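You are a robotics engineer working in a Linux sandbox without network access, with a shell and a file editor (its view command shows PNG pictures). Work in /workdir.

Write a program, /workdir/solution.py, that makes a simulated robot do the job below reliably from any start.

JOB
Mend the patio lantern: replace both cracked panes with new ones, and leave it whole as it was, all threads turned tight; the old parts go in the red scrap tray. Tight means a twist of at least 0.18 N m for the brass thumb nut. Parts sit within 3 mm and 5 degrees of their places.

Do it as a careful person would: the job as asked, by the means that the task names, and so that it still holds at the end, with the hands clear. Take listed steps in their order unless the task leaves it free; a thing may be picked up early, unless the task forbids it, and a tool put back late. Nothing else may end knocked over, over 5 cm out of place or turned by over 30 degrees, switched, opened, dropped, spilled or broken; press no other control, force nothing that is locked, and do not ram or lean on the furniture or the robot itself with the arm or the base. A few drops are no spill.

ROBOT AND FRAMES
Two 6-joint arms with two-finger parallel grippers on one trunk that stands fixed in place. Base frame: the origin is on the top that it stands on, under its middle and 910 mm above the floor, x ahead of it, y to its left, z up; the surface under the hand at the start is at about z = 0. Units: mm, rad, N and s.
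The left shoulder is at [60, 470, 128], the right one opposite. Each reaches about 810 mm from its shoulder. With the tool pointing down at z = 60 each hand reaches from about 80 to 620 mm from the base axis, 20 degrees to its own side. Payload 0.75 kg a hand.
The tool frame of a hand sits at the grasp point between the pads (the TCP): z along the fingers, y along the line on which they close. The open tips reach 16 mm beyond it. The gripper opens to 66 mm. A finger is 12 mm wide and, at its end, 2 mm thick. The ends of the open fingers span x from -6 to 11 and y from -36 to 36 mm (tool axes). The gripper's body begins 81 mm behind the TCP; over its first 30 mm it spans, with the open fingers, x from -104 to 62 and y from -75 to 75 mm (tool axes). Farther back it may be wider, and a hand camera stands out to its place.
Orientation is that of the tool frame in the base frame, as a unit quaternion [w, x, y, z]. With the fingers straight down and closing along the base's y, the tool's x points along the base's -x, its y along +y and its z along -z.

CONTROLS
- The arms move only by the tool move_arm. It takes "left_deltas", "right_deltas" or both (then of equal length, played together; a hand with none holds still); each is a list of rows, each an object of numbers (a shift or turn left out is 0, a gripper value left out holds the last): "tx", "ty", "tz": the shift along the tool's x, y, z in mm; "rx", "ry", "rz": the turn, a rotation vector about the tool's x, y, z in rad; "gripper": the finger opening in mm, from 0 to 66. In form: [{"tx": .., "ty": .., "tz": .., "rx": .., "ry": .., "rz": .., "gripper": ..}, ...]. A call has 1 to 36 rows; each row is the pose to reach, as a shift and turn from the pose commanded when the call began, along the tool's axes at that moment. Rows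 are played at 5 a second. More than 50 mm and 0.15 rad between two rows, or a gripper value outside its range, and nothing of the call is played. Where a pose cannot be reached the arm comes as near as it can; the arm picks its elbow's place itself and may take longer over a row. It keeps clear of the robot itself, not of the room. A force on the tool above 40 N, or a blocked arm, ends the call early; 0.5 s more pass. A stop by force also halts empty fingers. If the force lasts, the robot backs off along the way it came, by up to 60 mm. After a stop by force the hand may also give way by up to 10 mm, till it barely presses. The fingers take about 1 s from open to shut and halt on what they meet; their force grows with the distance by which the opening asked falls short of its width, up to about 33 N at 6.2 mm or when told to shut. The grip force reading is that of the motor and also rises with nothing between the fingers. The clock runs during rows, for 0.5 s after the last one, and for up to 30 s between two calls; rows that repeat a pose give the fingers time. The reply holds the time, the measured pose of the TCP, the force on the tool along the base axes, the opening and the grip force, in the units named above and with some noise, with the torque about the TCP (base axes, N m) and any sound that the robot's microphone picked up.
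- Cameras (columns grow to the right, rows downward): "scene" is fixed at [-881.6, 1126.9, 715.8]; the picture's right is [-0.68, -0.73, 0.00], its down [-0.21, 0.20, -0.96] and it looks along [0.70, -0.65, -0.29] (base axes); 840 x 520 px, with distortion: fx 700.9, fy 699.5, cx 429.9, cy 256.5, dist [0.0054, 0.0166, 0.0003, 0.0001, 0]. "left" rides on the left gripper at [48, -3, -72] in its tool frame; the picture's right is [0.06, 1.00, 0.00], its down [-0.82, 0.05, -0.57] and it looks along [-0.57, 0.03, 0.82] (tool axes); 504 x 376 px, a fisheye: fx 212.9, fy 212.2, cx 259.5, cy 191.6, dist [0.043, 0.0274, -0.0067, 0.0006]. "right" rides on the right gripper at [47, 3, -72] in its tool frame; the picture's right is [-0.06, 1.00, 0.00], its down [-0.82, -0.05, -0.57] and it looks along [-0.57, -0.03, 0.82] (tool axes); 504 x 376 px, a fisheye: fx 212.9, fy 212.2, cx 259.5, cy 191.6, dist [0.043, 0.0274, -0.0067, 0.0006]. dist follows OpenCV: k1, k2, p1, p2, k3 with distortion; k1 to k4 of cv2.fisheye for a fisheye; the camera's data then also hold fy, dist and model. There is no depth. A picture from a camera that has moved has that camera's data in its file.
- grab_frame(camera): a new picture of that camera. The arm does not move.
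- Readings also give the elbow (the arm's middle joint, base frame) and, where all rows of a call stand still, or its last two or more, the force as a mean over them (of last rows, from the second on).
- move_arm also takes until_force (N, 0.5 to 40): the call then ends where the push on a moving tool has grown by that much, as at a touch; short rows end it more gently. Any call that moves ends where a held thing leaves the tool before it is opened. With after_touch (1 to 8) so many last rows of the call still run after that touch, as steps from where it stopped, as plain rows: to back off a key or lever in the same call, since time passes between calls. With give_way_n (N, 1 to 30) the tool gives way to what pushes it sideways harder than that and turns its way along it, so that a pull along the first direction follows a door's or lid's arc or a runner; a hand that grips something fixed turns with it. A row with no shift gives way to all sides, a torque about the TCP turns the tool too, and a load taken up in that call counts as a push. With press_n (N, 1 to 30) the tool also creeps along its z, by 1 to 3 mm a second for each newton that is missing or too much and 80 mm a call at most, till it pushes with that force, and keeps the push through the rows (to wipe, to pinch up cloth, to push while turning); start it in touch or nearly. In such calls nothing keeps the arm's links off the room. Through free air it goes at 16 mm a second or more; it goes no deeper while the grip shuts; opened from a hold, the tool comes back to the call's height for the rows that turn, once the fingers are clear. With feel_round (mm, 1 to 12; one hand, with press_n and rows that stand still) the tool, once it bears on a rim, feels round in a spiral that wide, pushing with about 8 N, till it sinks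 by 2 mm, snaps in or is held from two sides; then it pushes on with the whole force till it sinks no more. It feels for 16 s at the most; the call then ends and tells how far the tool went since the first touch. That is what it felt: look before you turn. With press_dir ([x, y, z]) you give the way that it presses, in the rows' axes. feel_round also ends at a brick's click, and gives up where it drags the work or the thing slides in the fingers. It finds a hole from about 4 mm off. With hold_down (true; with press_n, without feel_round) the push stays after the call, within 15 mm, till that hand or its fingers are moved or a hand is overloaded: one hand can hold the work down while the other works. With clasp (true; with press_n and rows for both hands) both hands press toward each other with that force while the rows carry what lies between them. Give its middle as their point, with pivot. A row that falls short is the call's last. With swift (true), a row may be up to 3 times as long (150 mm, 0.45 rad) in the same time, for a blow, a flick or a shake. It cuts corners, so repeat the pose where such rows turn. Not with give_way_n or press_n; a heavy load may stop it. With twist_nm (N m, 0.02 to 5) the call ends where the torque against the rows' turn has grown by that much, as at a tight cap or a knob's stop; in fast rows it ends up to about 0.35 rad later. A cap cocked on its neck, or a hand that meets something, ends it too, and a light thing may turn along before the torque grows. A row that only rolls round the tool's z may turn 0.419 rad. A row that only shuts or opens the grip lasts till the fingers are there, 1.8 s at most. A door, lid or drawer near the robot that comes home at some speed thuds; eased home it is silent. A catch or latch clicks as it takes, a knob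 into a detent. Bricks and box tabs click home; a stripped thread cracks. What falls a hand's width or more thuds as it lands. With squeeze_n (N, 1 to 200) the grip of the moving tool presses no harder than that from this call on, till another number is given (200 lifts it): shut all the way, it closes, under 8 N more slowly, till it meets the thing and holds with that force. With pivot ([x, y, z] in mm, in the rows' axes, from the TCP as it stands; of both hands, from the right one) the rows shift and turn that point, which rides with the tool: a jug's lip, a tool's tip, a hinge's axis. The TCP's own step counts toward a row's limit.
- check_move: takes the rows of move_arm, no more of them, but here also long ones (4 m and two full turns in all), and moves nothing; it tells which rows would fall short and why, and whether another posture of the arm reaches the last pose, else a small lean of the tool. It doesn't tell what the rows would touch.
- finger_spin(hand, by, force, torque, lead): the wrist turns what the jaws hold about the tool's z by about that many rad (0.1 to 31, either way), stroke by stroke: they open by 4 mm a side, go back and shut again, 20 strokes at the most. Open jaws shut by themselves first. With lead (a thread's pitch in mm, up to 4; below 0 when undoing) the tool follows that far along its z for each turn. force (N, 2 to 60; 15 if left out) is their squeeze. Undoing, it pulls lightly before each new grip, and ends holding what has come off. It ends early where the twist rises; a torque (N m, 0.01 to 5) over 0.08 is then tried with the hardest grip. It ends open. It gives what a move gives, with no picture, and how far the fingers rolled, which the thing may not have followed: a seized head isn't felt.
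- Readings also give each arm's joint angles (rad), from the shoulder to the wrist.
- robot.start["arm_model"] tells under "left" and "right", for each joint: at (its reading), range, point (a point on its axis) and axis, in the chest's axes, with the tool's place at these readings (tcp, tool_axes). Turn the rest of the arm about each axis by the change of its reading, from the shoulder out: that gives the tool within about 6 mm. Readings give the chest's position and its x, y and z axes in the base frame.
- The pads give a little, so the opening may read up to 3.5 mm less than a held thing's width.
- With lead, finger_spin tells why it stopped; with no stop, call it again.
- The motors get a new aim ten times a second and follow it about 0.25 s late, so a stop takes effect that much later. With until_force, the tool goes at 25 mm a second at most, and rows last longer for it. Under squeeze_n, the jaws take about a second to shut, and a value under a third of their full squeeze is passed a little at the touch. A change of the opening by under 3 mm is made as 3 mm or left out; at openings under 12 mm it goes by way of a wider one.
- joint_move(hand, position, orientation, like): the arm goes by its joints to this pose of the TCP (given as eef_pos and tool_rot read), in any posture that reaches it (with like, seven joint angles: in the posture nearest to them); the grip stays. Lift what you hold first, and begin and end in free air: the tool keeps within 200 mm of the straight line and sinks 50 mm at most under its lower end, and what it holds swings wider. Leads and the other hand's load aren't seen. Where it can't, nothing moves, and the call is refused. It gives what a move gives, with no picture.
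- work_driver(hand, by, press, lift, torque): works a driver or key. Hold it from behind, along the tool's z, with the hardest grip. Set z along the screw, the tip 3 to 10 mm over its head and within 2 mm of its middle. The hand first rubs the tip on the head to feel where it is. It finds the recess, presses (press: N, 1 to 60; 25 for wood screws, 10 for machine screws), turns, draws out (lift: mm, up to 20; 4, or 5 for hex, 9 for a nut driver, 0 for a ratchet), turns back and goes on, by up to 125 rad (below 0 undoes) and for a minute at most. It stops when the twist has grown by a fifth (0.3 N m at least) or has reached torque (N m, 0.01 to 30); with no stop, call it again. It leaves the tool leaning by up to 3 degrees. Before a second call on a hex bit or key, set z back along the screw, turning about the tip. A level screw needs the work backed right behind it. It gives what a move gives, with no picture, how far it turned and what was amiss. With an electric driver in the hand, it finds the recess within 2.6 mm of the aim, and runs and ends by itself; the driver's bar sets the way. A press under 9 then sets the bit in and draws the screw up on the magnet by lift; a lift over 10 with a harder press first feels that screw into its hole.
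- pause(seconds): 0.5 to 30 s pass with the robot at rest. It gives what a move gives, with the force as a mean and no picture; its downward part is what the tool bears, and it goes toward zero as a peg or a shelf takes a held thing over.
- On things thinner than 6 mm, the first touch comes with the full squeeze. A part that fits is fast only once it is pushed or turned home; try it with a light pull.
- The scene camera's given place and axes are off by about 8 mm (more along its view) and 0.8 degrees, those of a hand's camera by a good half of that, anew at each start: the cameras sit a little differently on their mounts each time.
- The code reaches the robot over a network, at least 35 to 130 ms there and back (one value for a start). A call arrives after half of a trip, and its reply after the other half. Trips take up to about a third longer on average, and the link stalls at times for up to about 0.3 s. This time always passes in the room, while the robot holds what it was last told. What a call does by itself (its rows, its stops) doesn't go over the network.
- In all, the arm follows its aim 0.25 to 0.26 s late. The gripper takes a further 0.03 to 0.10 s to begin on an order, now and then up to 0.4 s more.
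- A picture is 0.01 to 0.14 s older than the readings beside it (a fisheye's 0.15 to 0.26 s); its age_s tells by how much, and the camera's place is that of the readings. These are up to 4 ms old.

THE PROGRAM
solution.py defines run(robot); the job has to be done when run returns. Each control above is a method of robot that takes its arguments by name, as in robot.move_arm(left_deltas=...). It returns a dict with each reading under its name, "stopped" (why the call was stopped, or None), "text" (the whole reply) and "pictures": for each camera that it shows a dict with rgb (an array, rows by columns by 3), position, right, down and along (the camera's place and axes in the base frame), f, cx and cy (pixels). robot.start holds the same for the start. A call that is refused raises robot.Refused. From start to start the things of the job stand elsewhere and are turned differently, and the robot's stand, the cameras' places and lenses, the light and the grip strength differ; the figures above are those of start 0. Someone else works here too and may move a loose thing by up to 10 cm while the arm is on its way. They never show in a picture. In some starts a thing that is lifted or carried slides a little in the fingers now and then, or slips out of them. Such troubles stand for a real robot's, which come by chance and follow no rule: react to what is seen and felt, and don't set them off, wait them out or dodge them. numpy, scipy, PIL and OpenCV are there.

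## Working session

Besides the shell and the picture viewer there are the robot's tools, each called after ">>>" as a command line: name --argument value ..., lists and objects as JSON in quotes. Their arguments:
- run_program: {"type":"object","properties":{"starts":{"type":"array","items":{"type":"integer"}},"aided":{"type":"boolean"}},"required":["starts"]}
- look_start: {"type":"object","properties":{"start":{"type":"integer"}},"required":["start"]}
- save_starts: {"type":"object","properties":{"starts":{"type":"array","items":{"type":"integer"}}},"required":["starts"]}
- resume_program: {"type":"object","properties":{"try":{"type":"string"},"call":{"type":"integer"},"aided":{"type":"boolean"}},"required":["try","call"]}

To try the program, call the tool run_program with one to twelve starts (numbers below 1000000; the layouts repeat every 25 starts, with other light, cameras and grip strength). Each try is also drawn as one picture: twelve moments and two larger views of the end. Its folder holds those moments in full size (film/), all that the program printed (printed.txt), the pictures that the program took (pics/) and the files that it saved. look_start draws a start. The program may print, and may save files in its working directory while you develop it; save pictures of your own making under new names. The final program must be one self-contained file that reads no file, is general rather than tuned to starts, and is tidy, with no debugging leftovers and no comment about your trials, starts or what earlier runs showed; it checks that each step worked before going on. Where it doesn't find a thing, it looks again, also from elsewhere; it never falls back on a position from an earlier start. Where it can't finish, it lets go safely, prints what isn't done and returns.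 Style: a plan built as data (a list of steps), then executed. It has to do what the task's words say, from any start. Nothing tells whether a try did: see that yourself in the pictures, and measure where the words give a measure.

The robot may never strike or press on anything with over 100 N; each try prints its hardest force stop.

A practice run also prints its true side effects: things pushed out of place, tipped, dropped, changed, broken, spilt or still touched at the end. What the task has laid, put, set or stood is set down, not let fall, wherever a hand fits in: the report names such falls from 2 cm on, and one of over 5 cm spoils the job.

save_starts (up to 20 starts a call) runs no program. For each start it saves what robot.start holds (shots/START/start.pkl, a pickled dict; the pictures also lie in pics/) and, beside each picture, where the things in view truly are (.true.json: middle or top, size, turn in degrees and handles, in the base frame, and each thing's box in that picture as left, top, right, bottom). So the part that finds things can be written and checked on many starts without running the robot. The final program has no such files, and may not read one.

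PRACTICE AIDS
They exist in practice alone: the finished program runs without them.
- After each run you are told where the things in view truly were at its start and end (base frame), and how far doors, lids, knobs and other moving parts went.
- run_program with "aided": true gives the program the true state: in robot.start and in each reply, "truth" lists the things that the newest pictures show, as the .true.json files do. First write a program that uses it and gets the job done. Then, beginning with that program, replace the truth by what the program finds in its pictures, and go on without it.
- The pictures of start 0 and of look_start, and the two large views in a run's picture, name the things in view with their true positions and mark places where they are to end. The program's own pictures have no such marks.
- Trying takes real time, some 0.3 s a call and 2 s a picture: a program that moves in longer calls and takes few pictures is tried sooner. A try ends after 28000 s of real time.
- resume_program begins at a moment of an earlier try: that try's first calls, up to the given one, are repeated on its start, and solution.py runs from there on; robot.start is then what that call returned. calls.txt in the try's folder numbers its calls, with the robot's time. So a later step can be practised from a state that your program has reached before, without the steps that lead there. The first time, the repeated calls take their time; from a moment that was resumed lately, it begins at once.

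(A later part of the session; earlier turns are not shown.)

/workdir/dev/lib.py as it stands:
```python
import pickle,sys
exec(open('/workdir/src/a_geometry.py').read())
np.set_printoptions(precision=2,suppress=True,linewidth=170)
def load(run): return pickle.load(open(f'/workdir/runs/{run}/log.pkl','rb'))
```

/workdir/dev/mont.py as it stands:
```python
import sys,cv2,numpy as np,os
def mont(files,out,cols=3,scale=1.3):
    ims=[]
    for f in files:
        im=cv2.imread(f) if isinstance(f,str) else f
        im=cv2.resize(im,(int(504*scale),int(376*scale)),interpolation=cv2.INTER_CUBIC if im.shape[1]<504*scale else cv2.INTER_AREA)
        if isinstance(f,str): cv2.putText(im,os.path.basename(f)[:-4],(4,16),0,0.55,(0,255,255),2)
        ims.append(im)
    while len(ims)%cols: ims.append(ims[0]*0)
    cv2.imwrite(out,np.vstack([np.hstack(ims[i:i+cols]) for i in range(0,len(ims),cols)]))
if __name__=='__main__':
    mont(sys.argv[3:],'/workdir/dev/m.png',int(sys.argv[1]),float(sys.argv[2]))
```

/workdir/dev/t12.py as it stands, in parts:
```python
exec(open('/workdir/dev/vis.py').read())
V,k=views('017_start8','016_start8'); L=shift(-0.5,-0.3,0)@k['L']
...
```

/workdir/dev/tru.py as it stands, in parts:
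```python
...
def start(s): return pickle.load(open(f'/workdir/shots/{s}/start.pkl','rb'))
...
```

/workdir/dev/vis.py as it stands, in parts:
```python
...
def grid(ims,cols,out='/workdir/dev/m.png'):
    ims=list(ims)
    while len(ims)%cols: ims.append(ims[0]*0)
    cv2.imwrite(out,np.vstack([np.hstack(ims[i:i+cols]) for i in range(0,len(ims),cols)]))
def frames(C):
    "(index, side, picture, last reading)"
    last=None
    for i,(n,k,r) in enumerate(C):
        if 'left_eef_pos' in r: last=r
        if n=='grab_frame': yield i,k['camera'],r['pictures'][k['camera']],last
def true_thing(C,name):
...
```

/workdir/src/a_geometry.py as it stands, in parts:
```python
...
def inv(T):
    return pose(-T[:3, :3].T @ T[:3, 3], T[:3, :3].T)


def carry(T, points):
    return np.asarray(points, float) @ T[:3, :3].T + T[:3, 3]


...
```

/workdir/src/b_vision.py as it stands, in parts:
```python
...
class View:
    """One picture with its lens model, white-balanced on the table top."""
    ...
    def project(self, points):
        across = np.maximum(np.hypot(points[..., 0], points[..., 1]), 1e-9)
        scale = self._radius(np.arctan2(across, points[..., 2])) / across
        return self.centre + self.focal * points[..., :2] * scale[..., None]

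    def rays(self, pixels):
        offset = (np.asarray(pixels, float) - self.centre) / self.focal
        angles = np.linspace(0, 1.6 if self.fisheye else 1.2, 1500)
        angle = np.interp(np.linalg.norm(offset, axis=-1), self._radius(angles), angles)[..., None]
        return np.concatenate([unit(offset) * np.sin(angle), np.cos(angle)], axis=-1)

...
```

```bash
cd /workdir && cat runs/020_start8/out.txt | cut -c1-130 | awk '/^ +\[/{printf " %s", $0; next} {printf "\n%s", $0}' | sed 's/  */ /g' | cut -c1-170
```

```text
set t 277.9 p [ 177.35 -218.64 175.75] err [ 0.3 -0.04 0.25] [0.08 0.04 0.11] F [0.6, 1.6, 0.7] [-0.1, 0.04, -0.01] open 33.9 0
q [ 1.18 -0.25 2.02 -0.06 1.33 -2.66] [([223.0, -79.0, 165.0], -152.0), ([179.0, -221.0, 166.0], -114.0)]
0 0.101 4 -0.05 [ 0.3 -0.07 0.22] 23.1 [ 0.5 -0.1 0.2]
1 0.192 13 -0.06 [ 0.4 -0.07 0.23] 23.1 [-0.7 0.1 -0.2]
2 0.299 6 -0.11 [ 0.4 -0.07 0.23] 23.1 [ 0.1 -0.4 -0.1]
3 0.393 11 -0.13 [ 0.4 -0.08 0.23] 23.1 [ 0.1 -0.1 0.3]
4 0.488 17 -0.21 [ 0.4 -0.08 0.22] 23.1 [ 0.3 -0.2 0.5]
5 0.512 13 -0.16 [ 0.4 -0.07 0.22] 23.1 [ 1.6 -0.7 0.5]
6 0.603 22 -0.22 [ 0.4 -0.18 0.21] 23.1 [-0.5 -0.1 1.1] [([223.0, -79.0, 165.0], -152.0), ([179.0, -221.0, 165.0], -149.0)]
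7 0.625 20 -0.23 [ 0.41 -0.08 0.21] 23.1 [-0.3 -0.5 0.5]
8 0.649 16 -0.25 [ 0.41 -0.11 0.18] 23.1 [0.4 0.9 0.3]
9 0.662 23 -0.25 [ 0.41 -0.12 0.18] 23.1 [ 0. 0. -0.1] [([223.0, -79.0, 165.0], -152.0), ([179.0, -221.0, 165.0], -152.0)]
10 0.677 28 -0.28 [ 0.4 -0.18 0.2 ] 23.1 [0.2 0.8 0.7] [([223.0, -79.0, 165.0], -152.0), ([179.0, -221.0, 165.0], -153.0)]
11 0.708 17 -0.28 [ 0.42 -0.12 0.17] 23.1 [ 0.3 -0.1 -1. ]
12 0.721 24 -0.32 [ 0.43 -0.14 0.24] 23.1 [0.7 0.6 0.3] [([223.0, -79.0, 165.0], -152.0), ([179.0, -221.0, 165.0], -155.0)]
13 0.738 27 -0.3 [ 0.42 -0.12 0.17] 23.1 [0.5 0.4 0.6] [([223.0, -79.0, 165.0], -152.0), ([179.0, -221.0, 165.0], -157.0)]
14 0.76 25 -0.33 [ 0.41 -0.22 0.17] 23.1 [-0.2 0.1 0.3] [([223.0, -79.0, 165.0], -152.0), ([179.0, -221.0, 165.0], -158.0)]
15 0.78 25 -0.29 [ 0.42 -0.22 0.16] 23.1 [0.6 1. 0.2] [([223.0, -79.0, 165.0], -152.0), ([179.0, -221.0, 165.0], -159.0)]
16 0.803 22 -0.29 [ 0.42 -0.13 0.26] 23.1 [ 0.4 0. -1.1] [([223.0, -79.0, 165.0], -152.0), ([179.0, -221.0, 165.0], -160.0)]
17 0.821 24 -0.34 [ 0.42 -0.13 0.26] 23.1 [-0.2 0.4 1.3] [([223.0, -79.0, 165.0], -152.0), ([179.0, -221.0, 165.0], -161.0)]
18 0.836 29 -0.35 [ 0.41 -0.2 0.17] 23.4 [1. 0.9 1.6] [([223.0, -79.0, 165.0], -152.0), ([179.0, -221.0, 165.0], -162.0)]
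19 0.857 28 -0.4 [ 0.42 -0.23 0.25] 23.4 [0.2 0.8 0.4] [([223.0, -79.0, 165.0], -152.0), ([179.0, -221.0, 165.0], -163.0)]
20 0.875 30 -0.41 [ 0.42 -0.23 0.14] 23.4 [0.8 1.4 1.8] [([223.0, -79.0, 165.0], -152.0), ([179.0, -221.0, 165.0], -164.0)]
21 0.89 35 -0.34 [ 0.41 -0.21 0.17] 23.4 [1. 1.4 0.8] [([223.0, -79.0, 165.0], -152.0), ([179.0, -221.0, 165.0], -165.0)]
22 0.912 33 -0.41 [ 0.42 -0.24 0.23] 23.4 [0.7 0.8 0.6] [([224.0, -79.0, 165.0], -152.0), ([179.0, -221.0, 165.0], -166.0)]
23 0.934 31 -0.44 [ 0.42 -0.22 0.16] 23.4 [0. 0.1 0.3] [([224.0, -79.0, 165.0], -152.0), ([179.0, -221.0, 165.0], -167.0)]
24 0.946 39 -0.46 [ 0.42 -0.22 0.15] 23.4 [1.2 0.8 1. ] [([224.0, -79.0, 165.0], -152.0), ([179.0, -221.0, 165.0], -168.0)]
25 0.966 39 -0.47 [ 0.42 -0.22 0.14] 23.4 [0.1 1.6 0.4] [([224.0, -79.0, 165.0], -152.0), ([179.0, -221.0, 165.0], -169.0)]
26 0.985 39 -0.48 [ 0.41 -0.2 0.18] 23.4 [0. 0.2 0.5] [([224.0, -79.0, 165.0], -152.0), ([179.0, -221.0, 165.0], -169.0)]
27 1.002 43 -0.47 [ 0.41 -0.2 0.17] 23.4 [0. 0.2 0.4] [([224.0, -79.0, 165.0], -152.0), ([179.0, -221.0, 165.0], -170.0)]
28 1.024 41 -0.48 [ 0.42 -0.23 0.24] 23.4 [-0.4 -1.6 -0.1] [([224.0, -79.0, 165.0], -152.0), ([179.0, -221.0, 165.0], -171.0)]
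29 1.05 35 -0.44 [ 0.61 -0.3 0.26] 23.4 [ 1.2 0.6 -0.8] [([224.0, -79.0, 165.0], -152.0), ([179.0, -221.0, 165.0], -171.0)]
30 1.079 26 -0.41 [ 0.72 -0.34 0.23] 23.4 [-0.2 -0.9 -0.1] [([224.0, -79.0, 165.0], -152.0), ([179.0, -221.0, 165.0], -172.0)]
31 1.095 30 -0.37 [ 0.81 -0.34 0.23] 23.8 [ 0.7 -0.7 1. ] [([224.0, -79.0, 165.0], -152.0), ([179.0, -221.0, 165.0], -172.0)]
32 1.124 21 -0.4 [ 0.72 -0.38 0.5 ] 23.8 [ 0.7 -2.4 -0.5] [([224.0, -79.0, 165.0], -152.0), ([179.0, -221.0, 165.0], -173.0)]
33 1.135 30 -0.47 [ 0.72 -0.38 0.49] 23.8 [ 0.8 -2.5 -0.3] [([224.0, -79.0, 165.0], -152.0), ([179.0, -221.0, 165.0], -173.0)]
34 1.151 34 -0.45 [ 0.81 -0.45 0.52] 23.8 [ 0.5 -2. 0.4] [([224.0, -79.0, 165.0], -152.0), ([179.0, -221.0, 165.0], -174.0)]
35 1.175 30 -0.44 [ 1. -0.56 0.52] 24.1 [ 1. -2.3 -0.1] [([224.0, -79.0, 165.0], -152.0), ([179.0, -221.0, 165.0], -174.0)]
36 1.196 29 -0.43 [ 1.09 -0.63 0.55] 24.1 [ 0.7 -3.2 -0.9] [([224.0, -79.0, 165.0], -152.0), ([179.0, -221.0, 165.0], -175.0)]
37 1.216 29 -0.44 [ 1.19 -0.76 0.52] 24.1 [ 1.8 -2.4 0.2] [([224.0, -79.0, 165.0], -152.0), ([179.0, -221.0, 165.0], -175.0)]
38 1.235 30 -0.44 [ 1.38 -0.74 0.15] 24.1 [ 1.8 -0.8 0. ] [([224.0, -79.0, 165.0], -152.0), ([179.0, -221.0, 165.0], -175.0)]
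39 1.259 26 -0.39 [ 1.58 -0.97 0.11] 24.1 [-0.1 -3.2 2.4] [([224.0, -79.0, 165.0], -152.0), ([179.0, -221.0, 165.0], -176.0)]
40 1.28 25 -0.42 [ 1.68 -1.07 0.11] 24.1 [ 1. -4. 0.7] [([224.0, -79.0, 165.0], -152.0), ([179.0, -221.0, 165.0], -176.0)]
41 1.302 22 -0.34 [ 1.78 -1.2 0.07] 24.1 [ 2.7 -1.9 2.2] [([224.0, -79.0, 165.0], -152.0), ([179.0, -221.0, 165.0], -176.0)]
42 1.32 25 -0.36 [ 1.77 -1.28 0.09] 24.5 [-0.4 -3.9 -1.2] [([224.0, -79.0, 165.0], -152.0), ([179.0, -221.0, 165.0], -177.0)]
43 1.34 25 -0.41 [ 1.85 -1.57 0.21] 24.5 [ 1. -3.8 2.2] [([224.0, -79.0, 165.0], -152.0), ([179.0, -221.0, 165.0], -177.0)]
44 1.363 22 -0.34 [ 1.95 -1.68 0.2 ] 24.5 [ 1.6 -3.1 0.6] [([224.0, -79.0, 165.0], -152.0), ([179.0, -221.0, 165.0], -177.0)]
45 1.38 25 -0.4 [ 2.04 -1.78 0.2 ] 24.5 [ 0.7 -3.9 3. ] [([224.0, -79.0, 165.0], -152.0), ([179.0, -221.0, 165.0], -178.0)]
46 1.411 14 -0.06 [ 2.23 -1.98 0.1 ] 24.1 [-0.5 -6.7 4. ]
47 1.516 9 -0.15 [ 1.56 -3. 0.19] 23.8 [-0.1 -7.8 1.8]
48 1.614 11 -0.21 [ 0.62 -3.68 0.13] 23.1 [-2.1 -9.1 1.1]
49 1.705 19 -0.3 [ 0.18 -4.35 -0.02] 22.8 [-4.1 -9.2 0.9]
50 1.719 26 -0.3 [-0.72 -4.11 0.24] 22.8 [-4.1 -9.5 0.3] [([224.0, -79.0, 165.0], -154.0), ([175.0, -219.0, 166.0], -179.0)]
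51 1.75 15 -0.32 [-1.59 -3.85 0.01] 22.4 [ -4.5 -10.4 1. ]
52 1.758 27 -0.33 [-1.79 -3.93 -0.07] 22.4 [-4.6 -8.6 4. ] [([224.0, -78.0, 165.0], -154.0), ([174.0, -218.0, 165.0], -180.0)]
53 1.783 21 -0.34 [-1.9 -4.03 -0.07] 22.4 [-4.6 -8.5 4.6] [([224.0, -78.0, 165.0], -154.0), ([174.0, -218.0, 165.0], 180.0)]
54 1.796 28 -0.39 [-1.9 -4.11 -0.17] 22.8 [ -5.4 -10. 4.2] [([224.0, -78.0, 165.0], -154.0), ([174.0, -218.0, 165.0], 180.0)]
55 1.82 25 -0.38 [-1.9 -4.14 -0.09] 22.8 [ -4.5 -10.5 1.2] [([224.0, -78.0, 165.0], -154.0), ([174.0, -218.0, 166.0], 180.0)]
56 1.835 30 -0.35 [-2. -4.11 -0.06] 22.8 [ -4.8 -10.2 3.2] [([224.0, -78.0, 165.0], -155.0), ([174.0, -218.0, 166.0], 179.0)]
57 1.881 4 -0.16 [-1.73 -4.76 0. ] 22.0 [ -5.3 -12.4 0.8] [([224.0, -78.0, 165.0], -154.0), ([174.0, -218.0, 165.0], 179.0)]
```

```bash
cd /workdir && cat > dev/t13.py <<'EOF'
exec(open('/workdir/dev/vis.py').read())
ims=[]
for n in range(25):
    s=pickle.load(open(f'/workdir/shots/{n}/start.pkl','rb')); v=View(s['pictures']['scene'])
    xs=np.arange(800,-500,-6.); ys=np.arange(1050,-1050,-6.); P=np.stack(np.broadcast_arrays(xs[:,None],ys[None,:],0.),-1)
    c=carry(inv(v.read),P); px=v.project(c).astype(np.float32); px[c[...,2]<50]=-9
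    im=cv2.remap(np.clip(v.rgb[...,::-1]*200,0,255).astype(np.uint8),px[...,0],px[...,1],cv2.INTER_LINEAR)
    f=lambda x,y:(int((1050-y)/6),int((800-x)/6))
    cv2.rectangle(im,f(450,750),f(0,-750),(0,255,0),1); cv2.putText(im,f'{n} {np.round(v.read[:3,3],-1)}',(4,14),0,0.45,(0,255,255),1); ims.append(im)
grid(ims,5)
EOF
python3 dev/t13.py
```

```text
(no output)
```

View /workdir/dev/m.png

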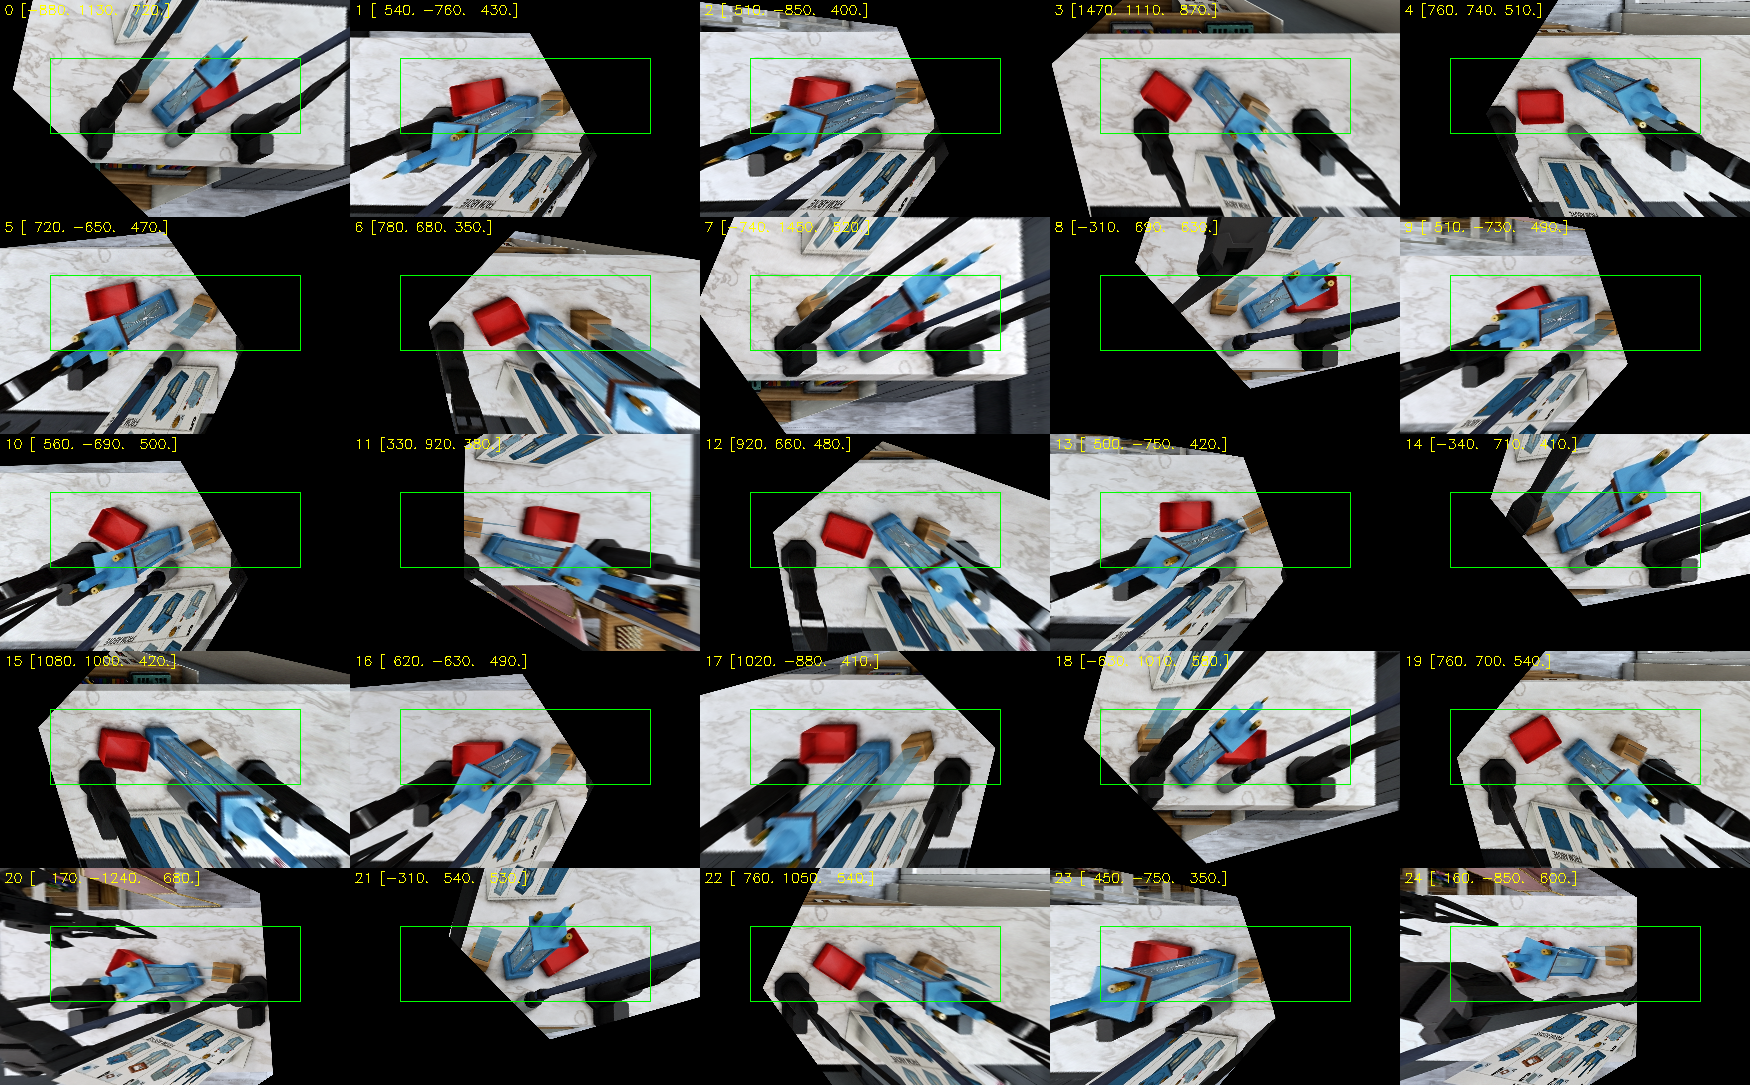

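```bash
cd /workdir && cat dev/exp8.py; cut -c1-170 runs/013_start13/out.txt | grep -v "^   #" | head -48; python3 - <<'EOF'
import json,glob
seen=set()
for f in sorted(glob.glob('/workdir/shots/2/pics/*.true.json')):
    d=json.load(open(f))
    for t in (d if isinstance(d,list) else d.get('things',d)):
        k=(t['name'],str(t.get('centre')))
        if k not in seen: seen.add(k); print({a:b for a,b in t.items() if a not in('box',)})
EOF
```

```text
KP=np.array([130,400,250,65,90,8.])
def jac(side,q):
    F=links(side,q); p=F[-1][:3,3]; ax=[F[0][:3,2],F[1][:3,1],F[2][:3,1],F[3][:3,2],F[4][:3,1],F[5][:3,2]]
    return np.array([np.cross(a,p-f[:3,3])/1000 for a,f in zip(ax,F)]).T
def lan(robot):
    t=[t for t in truth(robot,['patio'])['truth'] if 'patio' in t['name']][0]; return flat(*t['centre'][:2],0,t['yaw']*DEG)
def pivot(robot,a,L,c,angle,tip=3.0*DEG):
    G=inv(L)@a.tool; d=unit(c); axis=np.cross(Z,d)
    def place(th,an): return L@pose(c)@about(Z,an)@about(axis,th)@pose(-c)
    extra=np.zeros(3)
    def cmd(th,an,load):
        P=place(th,an); q=a.need(P@G); F=load*(P[:3,:3]@d*11+Z*3)+extra
        return q+jac(a.side,q).T@F/KP
    n=int(abs(angle)/(8*DEG))+1
    stages=[[(tip*s,0,s) for s in np.linspace(0.1,1,8)],[(tip,0,1)]]+[[(tip,angle*(i+s)/n,1) for s in np.linspace(0.2,1,5)] for i in range(n)]
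    for st in stages:
        a.follow([cmd(*s) for s in st],relax=False); T=place(*st[-1][:2])@G
        state(a,f'{st[-1][1]/DEG:.0f}',T); truth(robot,['patio'])
        e=T[:3,3]-a.tool[:3,3]; extra=extra+0.4*e*[1,1,0]
    path=[]
    for s in np.linspace(0.9,0,8):
        extra=extra*0.7; path.append(cmd(tip*s,angle,s))
    a.follow(path); state(a,'down',place(0,angle)@G); P=place(0,angle); say('expected',P[:3,3],yaw_of(P)/DEG)
    return lan(robot)
def main(robot):
    L=true_thing(robot.start,'patio lantern')[0]
    a=Arm(robot,'right'); b=Arm(robot,'left'); b.swing(tool_at((300,470,326),0))
    L=quick_calib(a,L); c=L[:3,3]; az=np.arctan2(*(c-shoulder('right'))[1::-1])
    a.sag=np.array([0,.012,-.002,0,.003,0])
    T=tool_at((c[0],c[1],255),az); a.swing(T,60); a.line(T)
    T=tool_at((c[0],c[1],192),az); a.line(T,6); state(a,'down',T); a.look()
    a.grip(0); state(a,'gripped',T); a.look()
    L=pivot(robot,a,L,np.array([68,68,0.]),25*DEG)
    L=pivot(robot,a,L,np.array([-68,-68,0.]),-25*DEG)
    L=pivot(robot,a,L,np.array([-68,-68,0.]),25*DEG)
    L=pivot(robot,a,L,np.array([68,68,0.]),-25*DEG)
    a.grip(60); state(a,'open',T); truth(robot,['patio'])
    a.line(shift(0,0,60)@a.tool)
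jm [ 303.9 -398.6  294.6] ght_joint angles: [0.288, -0.309, 0.0, 1.67, -0.002, 1.806, 0.283]|right_elbow: [27.2, -479.9, 431.8]|chest position: [-0.1, 0.1, 128.0]|chest a
right 220 120 q [-0.39  2.33  1.2 ] sag [ 1.5  9.1  5.2 -1.6  1.7  2.1] fric [-0.6 13.8  9.1  4.8  5.2 -1.4] rep [3.8 4.2 4.  1.  1.8 2.2]
right 300 250 q [-0.19  1.71  1.62] sag [-1.2 13.9  5.6  0.2  1.7 -1.3] fric [ 2.8 15.3  7.4  3.   4.8  3.9] rep [2.2 3.4 3.4 0.5 4.  2.1]
right 350 60 q [0.12 2.01 1.01] sag [-1.2 19.9  4.2  0.8  1.9 -0.5] fric [ 3.4 17.7 10.3  2.   5.5  3.4] rep [2.2 1.7 1.1 6.  3.  3.8]
right 420 150 q [0.23 1.54 1.38] sag [ 2.  21.4  7.7 -1.9 -1.1  2.9] fric [ 1.7 19.   7.3  2.2  4.4  4.8] rep [2.2 1.7 1.6 6.1 2.  3.7]
right 470 250 q [0.43 0.89 1.82] sag [ 0.3 19.5 11.6 -0.  -2.4  2. ] fric [ 3.2 19.8  9.1  3.8  4.5  5.1] rep [2.  5.1 6.6 3.6 5.  2.9]
right 520 160 q [0.61 0.89 1.64] sag [-0.1 26.1  6.2 -0.5  0.8 -1.2] fric [ 1.8 21.7 11.7  3.5  5.   1. ] rep [1.4 1.6 4.3 2.9 4.  6.7]
right 470 60 q [0.47 1.46 1.2 ] sag [ 1.3 24.4  7.8 -2.1 -1.7  0.4] fric [ 3.8 20.7 10.7  2.7  5.8  2.8] rep [2.9 1.6 1.2 3.8 2.1 4.4]
jm [303.4 397.2 295.2] oint angles: [0.283, -0.323, 0.0, 1.681, 0.0, 1.799, 0.284]|right_elbow: [23.1, -481.0, 431.1]|chest position: [-0.1, 0.1, 128.0]|chest axes: [[1.0
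left 220 120 q [-0.39  2.33  1.2 ] sag [ 0.3  9.6  4.8  1.1  2.2 -2. ] fric [-0.6 13.3  8.   4.3  4.2  0.8] rep [3.  2.  1.2 4.3 0.9 3.7]
left 300 250 q [-0.19  1.71  1.62] sag [ 0.3 12.4  7.7  0.6 -0.3  0.4] fric [ 2.2 14.6  7.9  4.1  3.5  2.4] rep [4.4 2.1 4.  2.7 3.3 4.3]
left 350 60 q [0.12 2.01 1.01] sag [-0.7 19.1  5.5  1.5  0.5 -2.1] fric [ 2.2 19.1  8.1  3.1  2.8  3.1] rep [0.5 1.6 2.6 1.6 0.8 2.6]
left 420 150 q [0.23 1.54 1.38] sag [-0.4 23.   5.5  0.  -0.4 -0.5] fric [ 2.7 18.2  7.7  2.1  4.5  2.2] rep [3.2 4.2 7.8 0.1 5.6 3.2]
left 470 250 q [0.43 0.89 1.82] sag [ 1.4 24.3  6.4 -1.4 -1.7  0.4] fric [ 1.1 21.7  8.6  5.   4.5  2.2] rep [2.3 0.9 5.  2.8 6.4 3.7]
left 520 160 q [0.61 0.89 1.64] sag [ 0.4 29.   5.7 -1.  -0.3 -2.1] fric [ 2.6 19.4 15.6  4.1  9.7  2.3] rep [1.  3.7 4.9 4.  3.6 1.9]
left 470 60 q [0.47 1.46 1.2 ] sag [ 0.3 22.1  9.  -0.6 -1.9 -0.3] fric [ 3.8 20.8  9.1  2.6  6.1  2.3] rep [2.  1.3 2.8 1.  4.  3.2]
{'name': 'patio lantern', 'centre': [219.0, -54.0, 85.0], 'size': [140.0, 140.0, 170.0], 'yaw': -19.0, 'tilt': 0, 'foot_top_z': [0.0, 170.0]}
{'name': 'lantern pane', 'centre': [298.0, -253.0, 65.0], 'size': [93.0, 3.0, 113.0], 'yaw': 87.0, 'tilt': 2, 'foot_top_z': [8.0, 121.0]}
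{'name': 'lantern pane', 'centre': [245.0, -250.0, 65.0], 'size': [93.0, 3.0, 113.0], 'yaw': 87.0, 'tilt': 2, 'foot_top_z': [8.0, 121.0]}
{'name': 'lantern pane', 'centre': [235.0, -6.0, 85.0], 'size': [93.0, 3.0, 113.0], 'yaw': -19.0, 'tilt': 0, 'foot_top_z': [28.0, 141.0]}
{'name': 'lantern pane', 'centre': [172.0, -38.0, 85.0], 'size': [93.0, 3.0, 113.0], 'yaw': 71.0, 'tilt': 0, 'foot_top_z': [28.0, 141.0]}
{'name': 'lantern frame', 'centre': [219.0, -54.0, 148.0], 'size': [128.0, 128.0, 10.0], 'yaw': -19.0, 'tilt': 0, 'foot_top_z': [143.0, 153.0]}
{'name': 'lantern roof', 'centre': [219.0, -54.0, 189.0], 'size': [148.0, 148.0, 72.0], 'yaw': -19.0, 'tilt': 0, 'foot_top_z': [153.0, 225.0]}
{'name': 'brass thumb nut', 'centre': [153.0, -86.0, 165.0], 'size': [26.0, 26.0, 17.0], 'yaw': -19.0, 'tilt': 0, 'foot_top_z': [157.0, 174.0]}
{'name': 'brass thumb nut', 'centre': [286.0, -21.0, 165.0], 'size': [26.0, 26.0, 17.0], 'yaw': -19.0, 'tilt': 0, 'foot_top_z': [157.0, 174.0]}
{'name': 'cracked pane', 'centre': [203.0, -101.0, 85.0], 'size': [93.0, 3.0, 113.0], 'yaw': -19.0, 'tilt': 0, 'foot_top_z': [28.0, 141.0]}
{'name': 'cracked pane', 'centre': [267.0, -70.0, 85.0], 'size': [93.0, 3.0, 113.0], 'yaw': 71.0, 'tilt': 0, 'foot_top_z': [28.0, 141.0]}
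{'name': 'scrap tray', 'top': [257.0, 259.0, 4.0], 'size': [234.0, 164.0], 'yaw': 79.0}
{'name': 'pane block', 'centre': [272.0, -252.0, 17.0], 'size': [120.0, 110.0, 34.0], 'yaw': 87.0, 'tilt': 0, 'foot_top_z': [0.0, 34.0]}
{'name': 'red scrap tray', 'centre': [257.0, 259.0, 15.0], 'size': [240.0, 170.0, 30.0], 'yaw': 79.0, 'tilt': 0, 'foot_top_z': [0.0, 30.0]}
```

```bash
cd /workdir && python3 dev/mont.py 3 1.2 shots/2/pics/000_right.png shots/12/pics/000_right.png shots/6/pics/000_right.png shots/3/pics/000_left.png shots/18/pics/000_left.png runs/019_start8/pics/*_right.png 2>/dev/null || python3 dev/mont.py 3 1.2 shots/2/pics/000_right.png shots/12/pics/000_right.png shots/6/pics/000_right.png shots/3/pics/000_left.png shots/18/pics/000_left.png shots/7/pics/000_scene.png
```

```text
(no output)
```

View /workdir/dev/m.png

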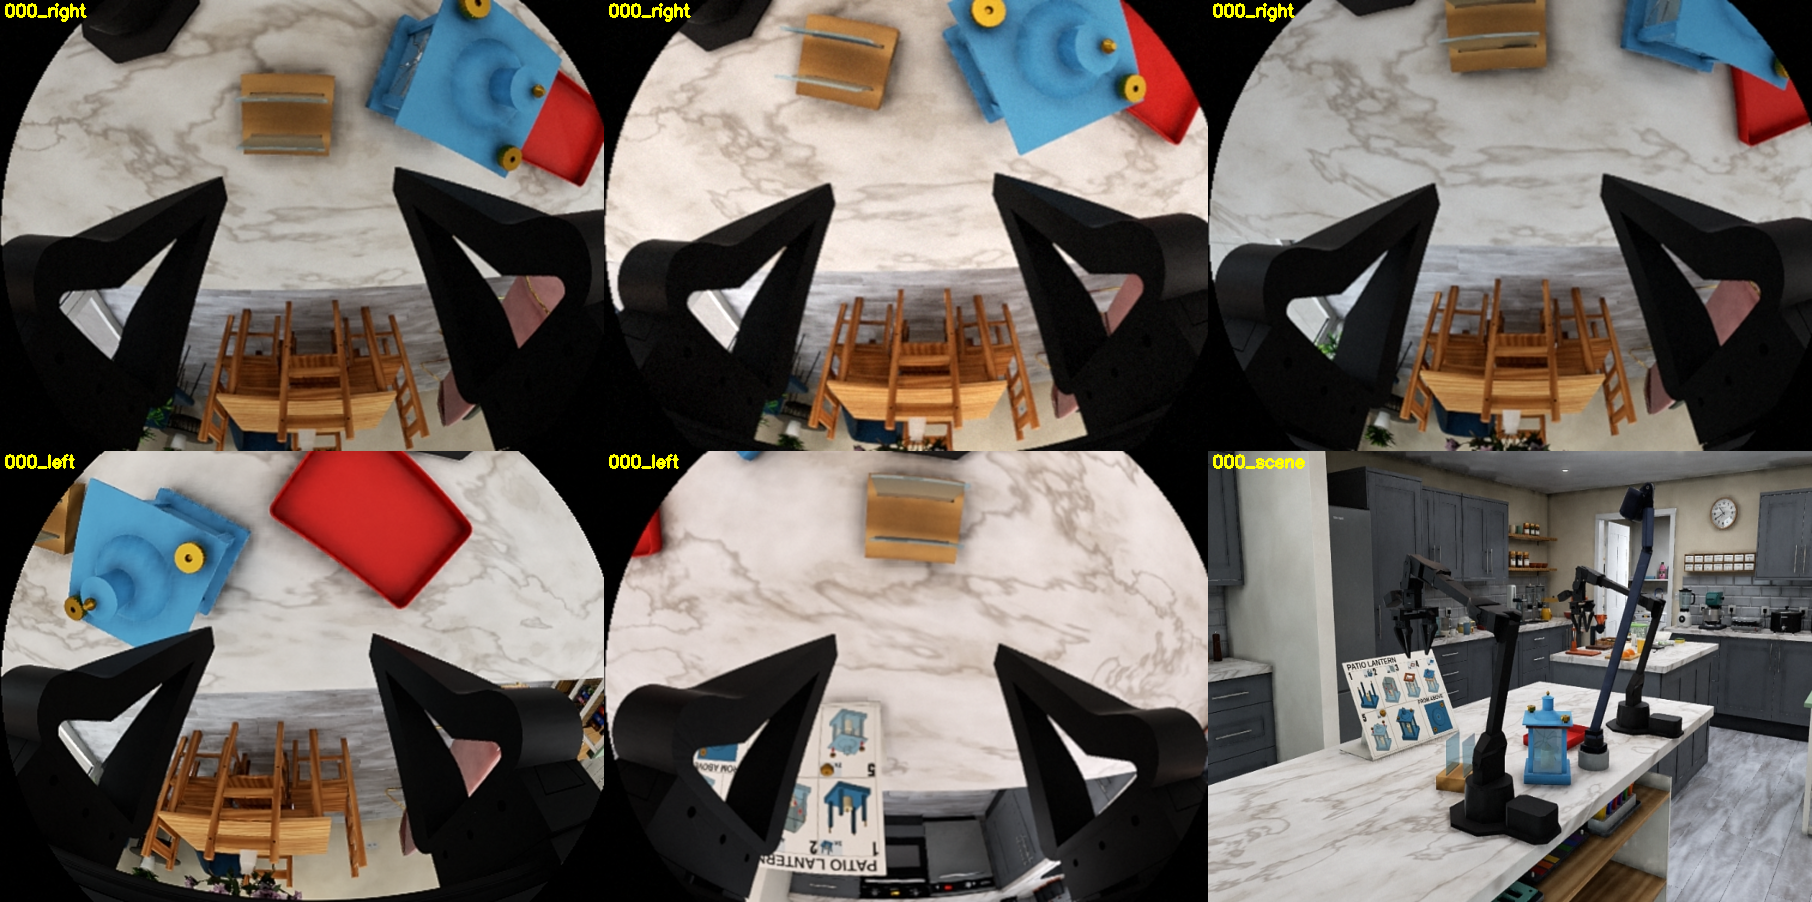

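```bash
cd /workdir && cat > dev/t14.py <<'EOF'
exec(open('/workdir/dev/vis.py').read())
def hit(n,px):
    s=pickle.load(open(f'/workdir/shots/{n}/start.pkl','rb')); v=View(s['pictures']['scene']); e=v.read[:3,3]
    for p in px:
        d=v.read[:3,:3]@v.rays(np.array(p,float)); print(n,p,e-d*e[1]/d[1])
hit(0,[(541,365),(546,330),(580,240),(622,135),(625,100),(627,55),(600,65)])
s=pickle.load(open(f'/workdir/shots/0/start.pkl','rb')); v=View(s['pictures']['scene']); e=v.read[:3,3]
for p in [(287,467),(300,440),(330,510),(400,510),(432,487),(425,465),(583,322),(610,348),(680,357),(705,343)]:
    d=v.read[:3,:3]@v.rays(np.array(p,float)); print(p,e-d*e[2]/d[2])
EOF
python3 dev/t14.py; ls runs/016_start8/pics | grep right.png | head -30 | tr '\n' ' '; python3 dev/mont.py 4 0.9 runs/016_start8/pics/{062,066,074,083}_right.png runs/017_start8/pics/{238,242,258,274}_right.png
```

```text
0 (541, 365) [-31.11   0.    50.38]
0 (546, 330) [-39.67   0.   135.18]
0 (580, 240) [-110.77    0.    348.67]
0 (622, 135) [-186.05    0.    561.05]
0 (625, 100) [-186.49    0.    623.07]
0 (627, 55) [-183.31    0.    700.14]
0 (600, 65) [-129.39    0.    682.29]
(287, 467) [ 81.38 572.11   0.  ]
(300, 440) [141.19 506.22   0.  ]
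(330, 510) [-69.52 586.59   0.  ]
(400, 510) [-146.48  504.57    0.  ]
(432, 487) [-137.04  425.06    0.  ]
(425, 465) [-81.28 389.67   0.  ]
(583, 322) [ 122.73 -379.88    0.  ]
(610, 348) [ -22.68 -286.24    0.  ]
(680, 357) [-166.36 -363.67    0.  ]
(705, 343) [-167.99 -486.6     0.  ]
000_right.png 005_right.png 009_right.png 013_right.png 018_right.png 024_right.png 028_right.png 033_right.png 081_right.png 085_right.png 091_right.png 095_right.png 104_right.png 110_right.png 151_right.png 155_right.png 161_right.png 164_right.png 173_right.png 177_right.png 182_right.png 189_right.png 193_right.png 203_right.png 207_right.png 210_right.png 215_right.png 220_right.png [ WARN:0@0.008] global loadsave.cpp:275 findDecoder imread_('runs/016_start8/pics/062_right.png'): can't open/read file: check file path/integrity
Traceback (most recent call last):
  File "/workdir/dev/mont.py", line 12, in <module>
    mont(sys.argv[3:],'/workdir/dev/m.png',int(sys.argv[1]),float(sys.argv[2]))
    ~~~~^^^^^^^^^^^^^^^^^^^^^^^^^^^^^^^^^^^^^^^^^^^^^^^^^^^^^^^^^^^^^^^^^^^^^^^
  File "/workdir/dev/mont.py", line 6, in mont
    im=cv2.resize(im,(int(504*scale),int(376*scale)),interpolation=cv2.INTER_CUBIC if im.shape[1]<504*scale else cv2.INTER_AREA)
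                                                                                      ^^^^^^^^
AttributeError: 'NoneType' object has no attribute 'shape'
```

View /workdir/dev/m.png

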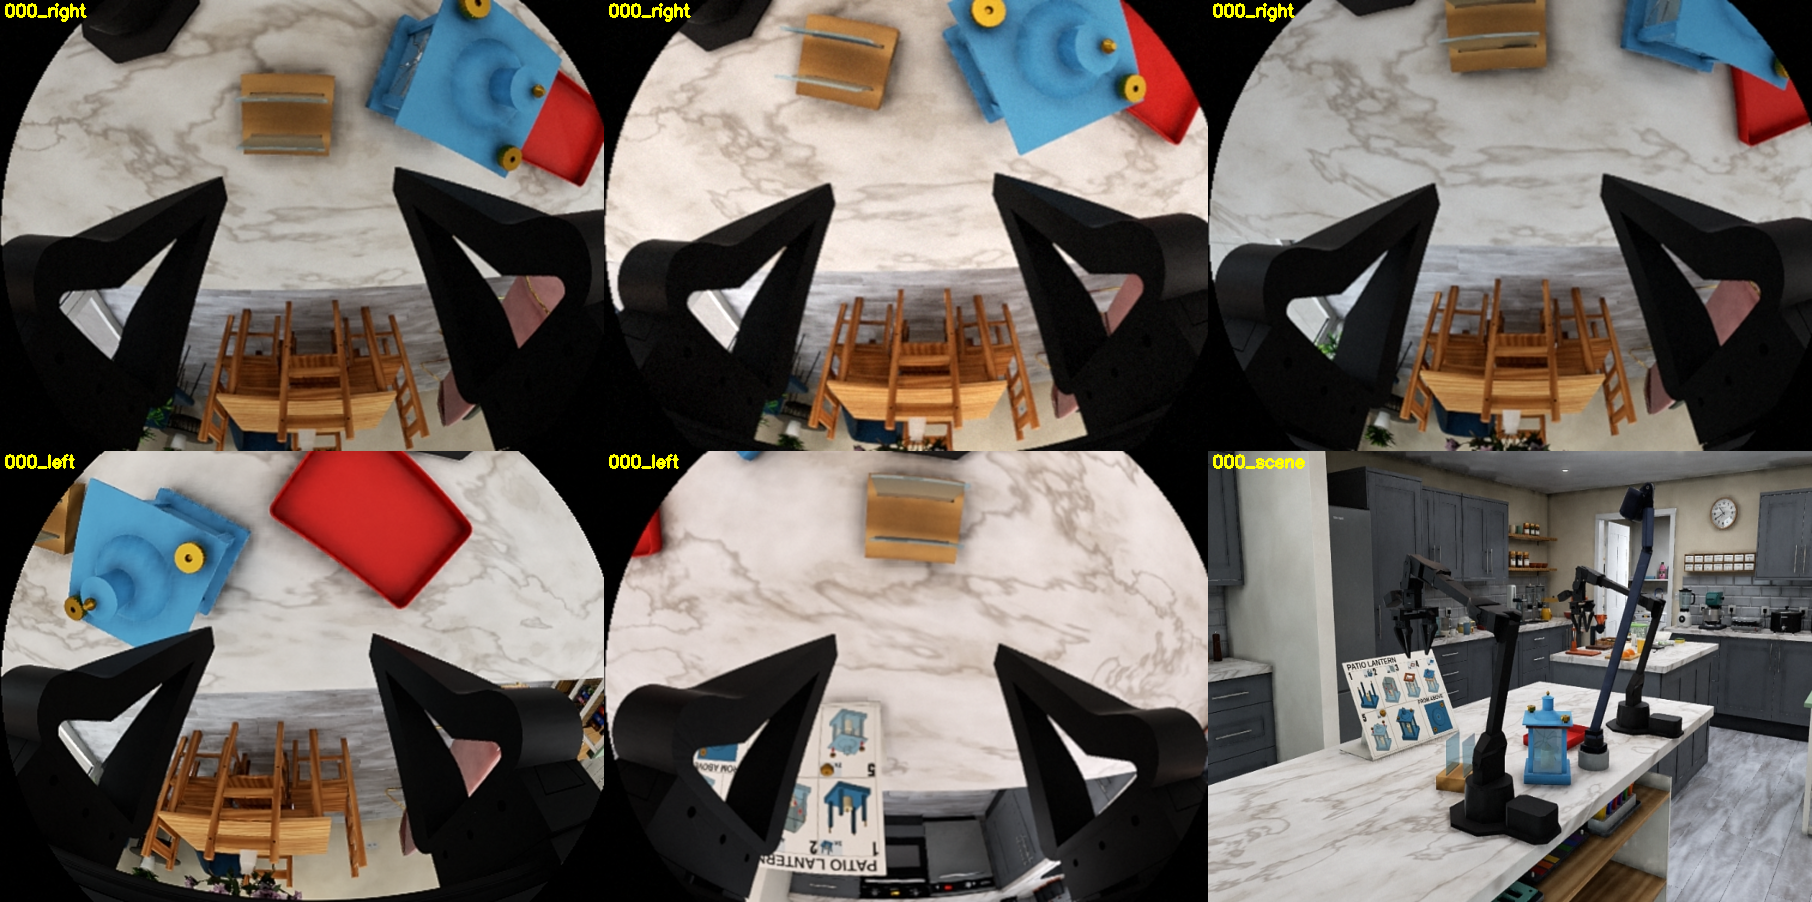

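```bash
cd /workdir && python3 dev/mont.py 4 0.9 runs/016_start8/pics/{081,085,104,110,193,203}_right.png runs/017_start8/pics/{246,258}_right.png
```

```text
(no output)
```

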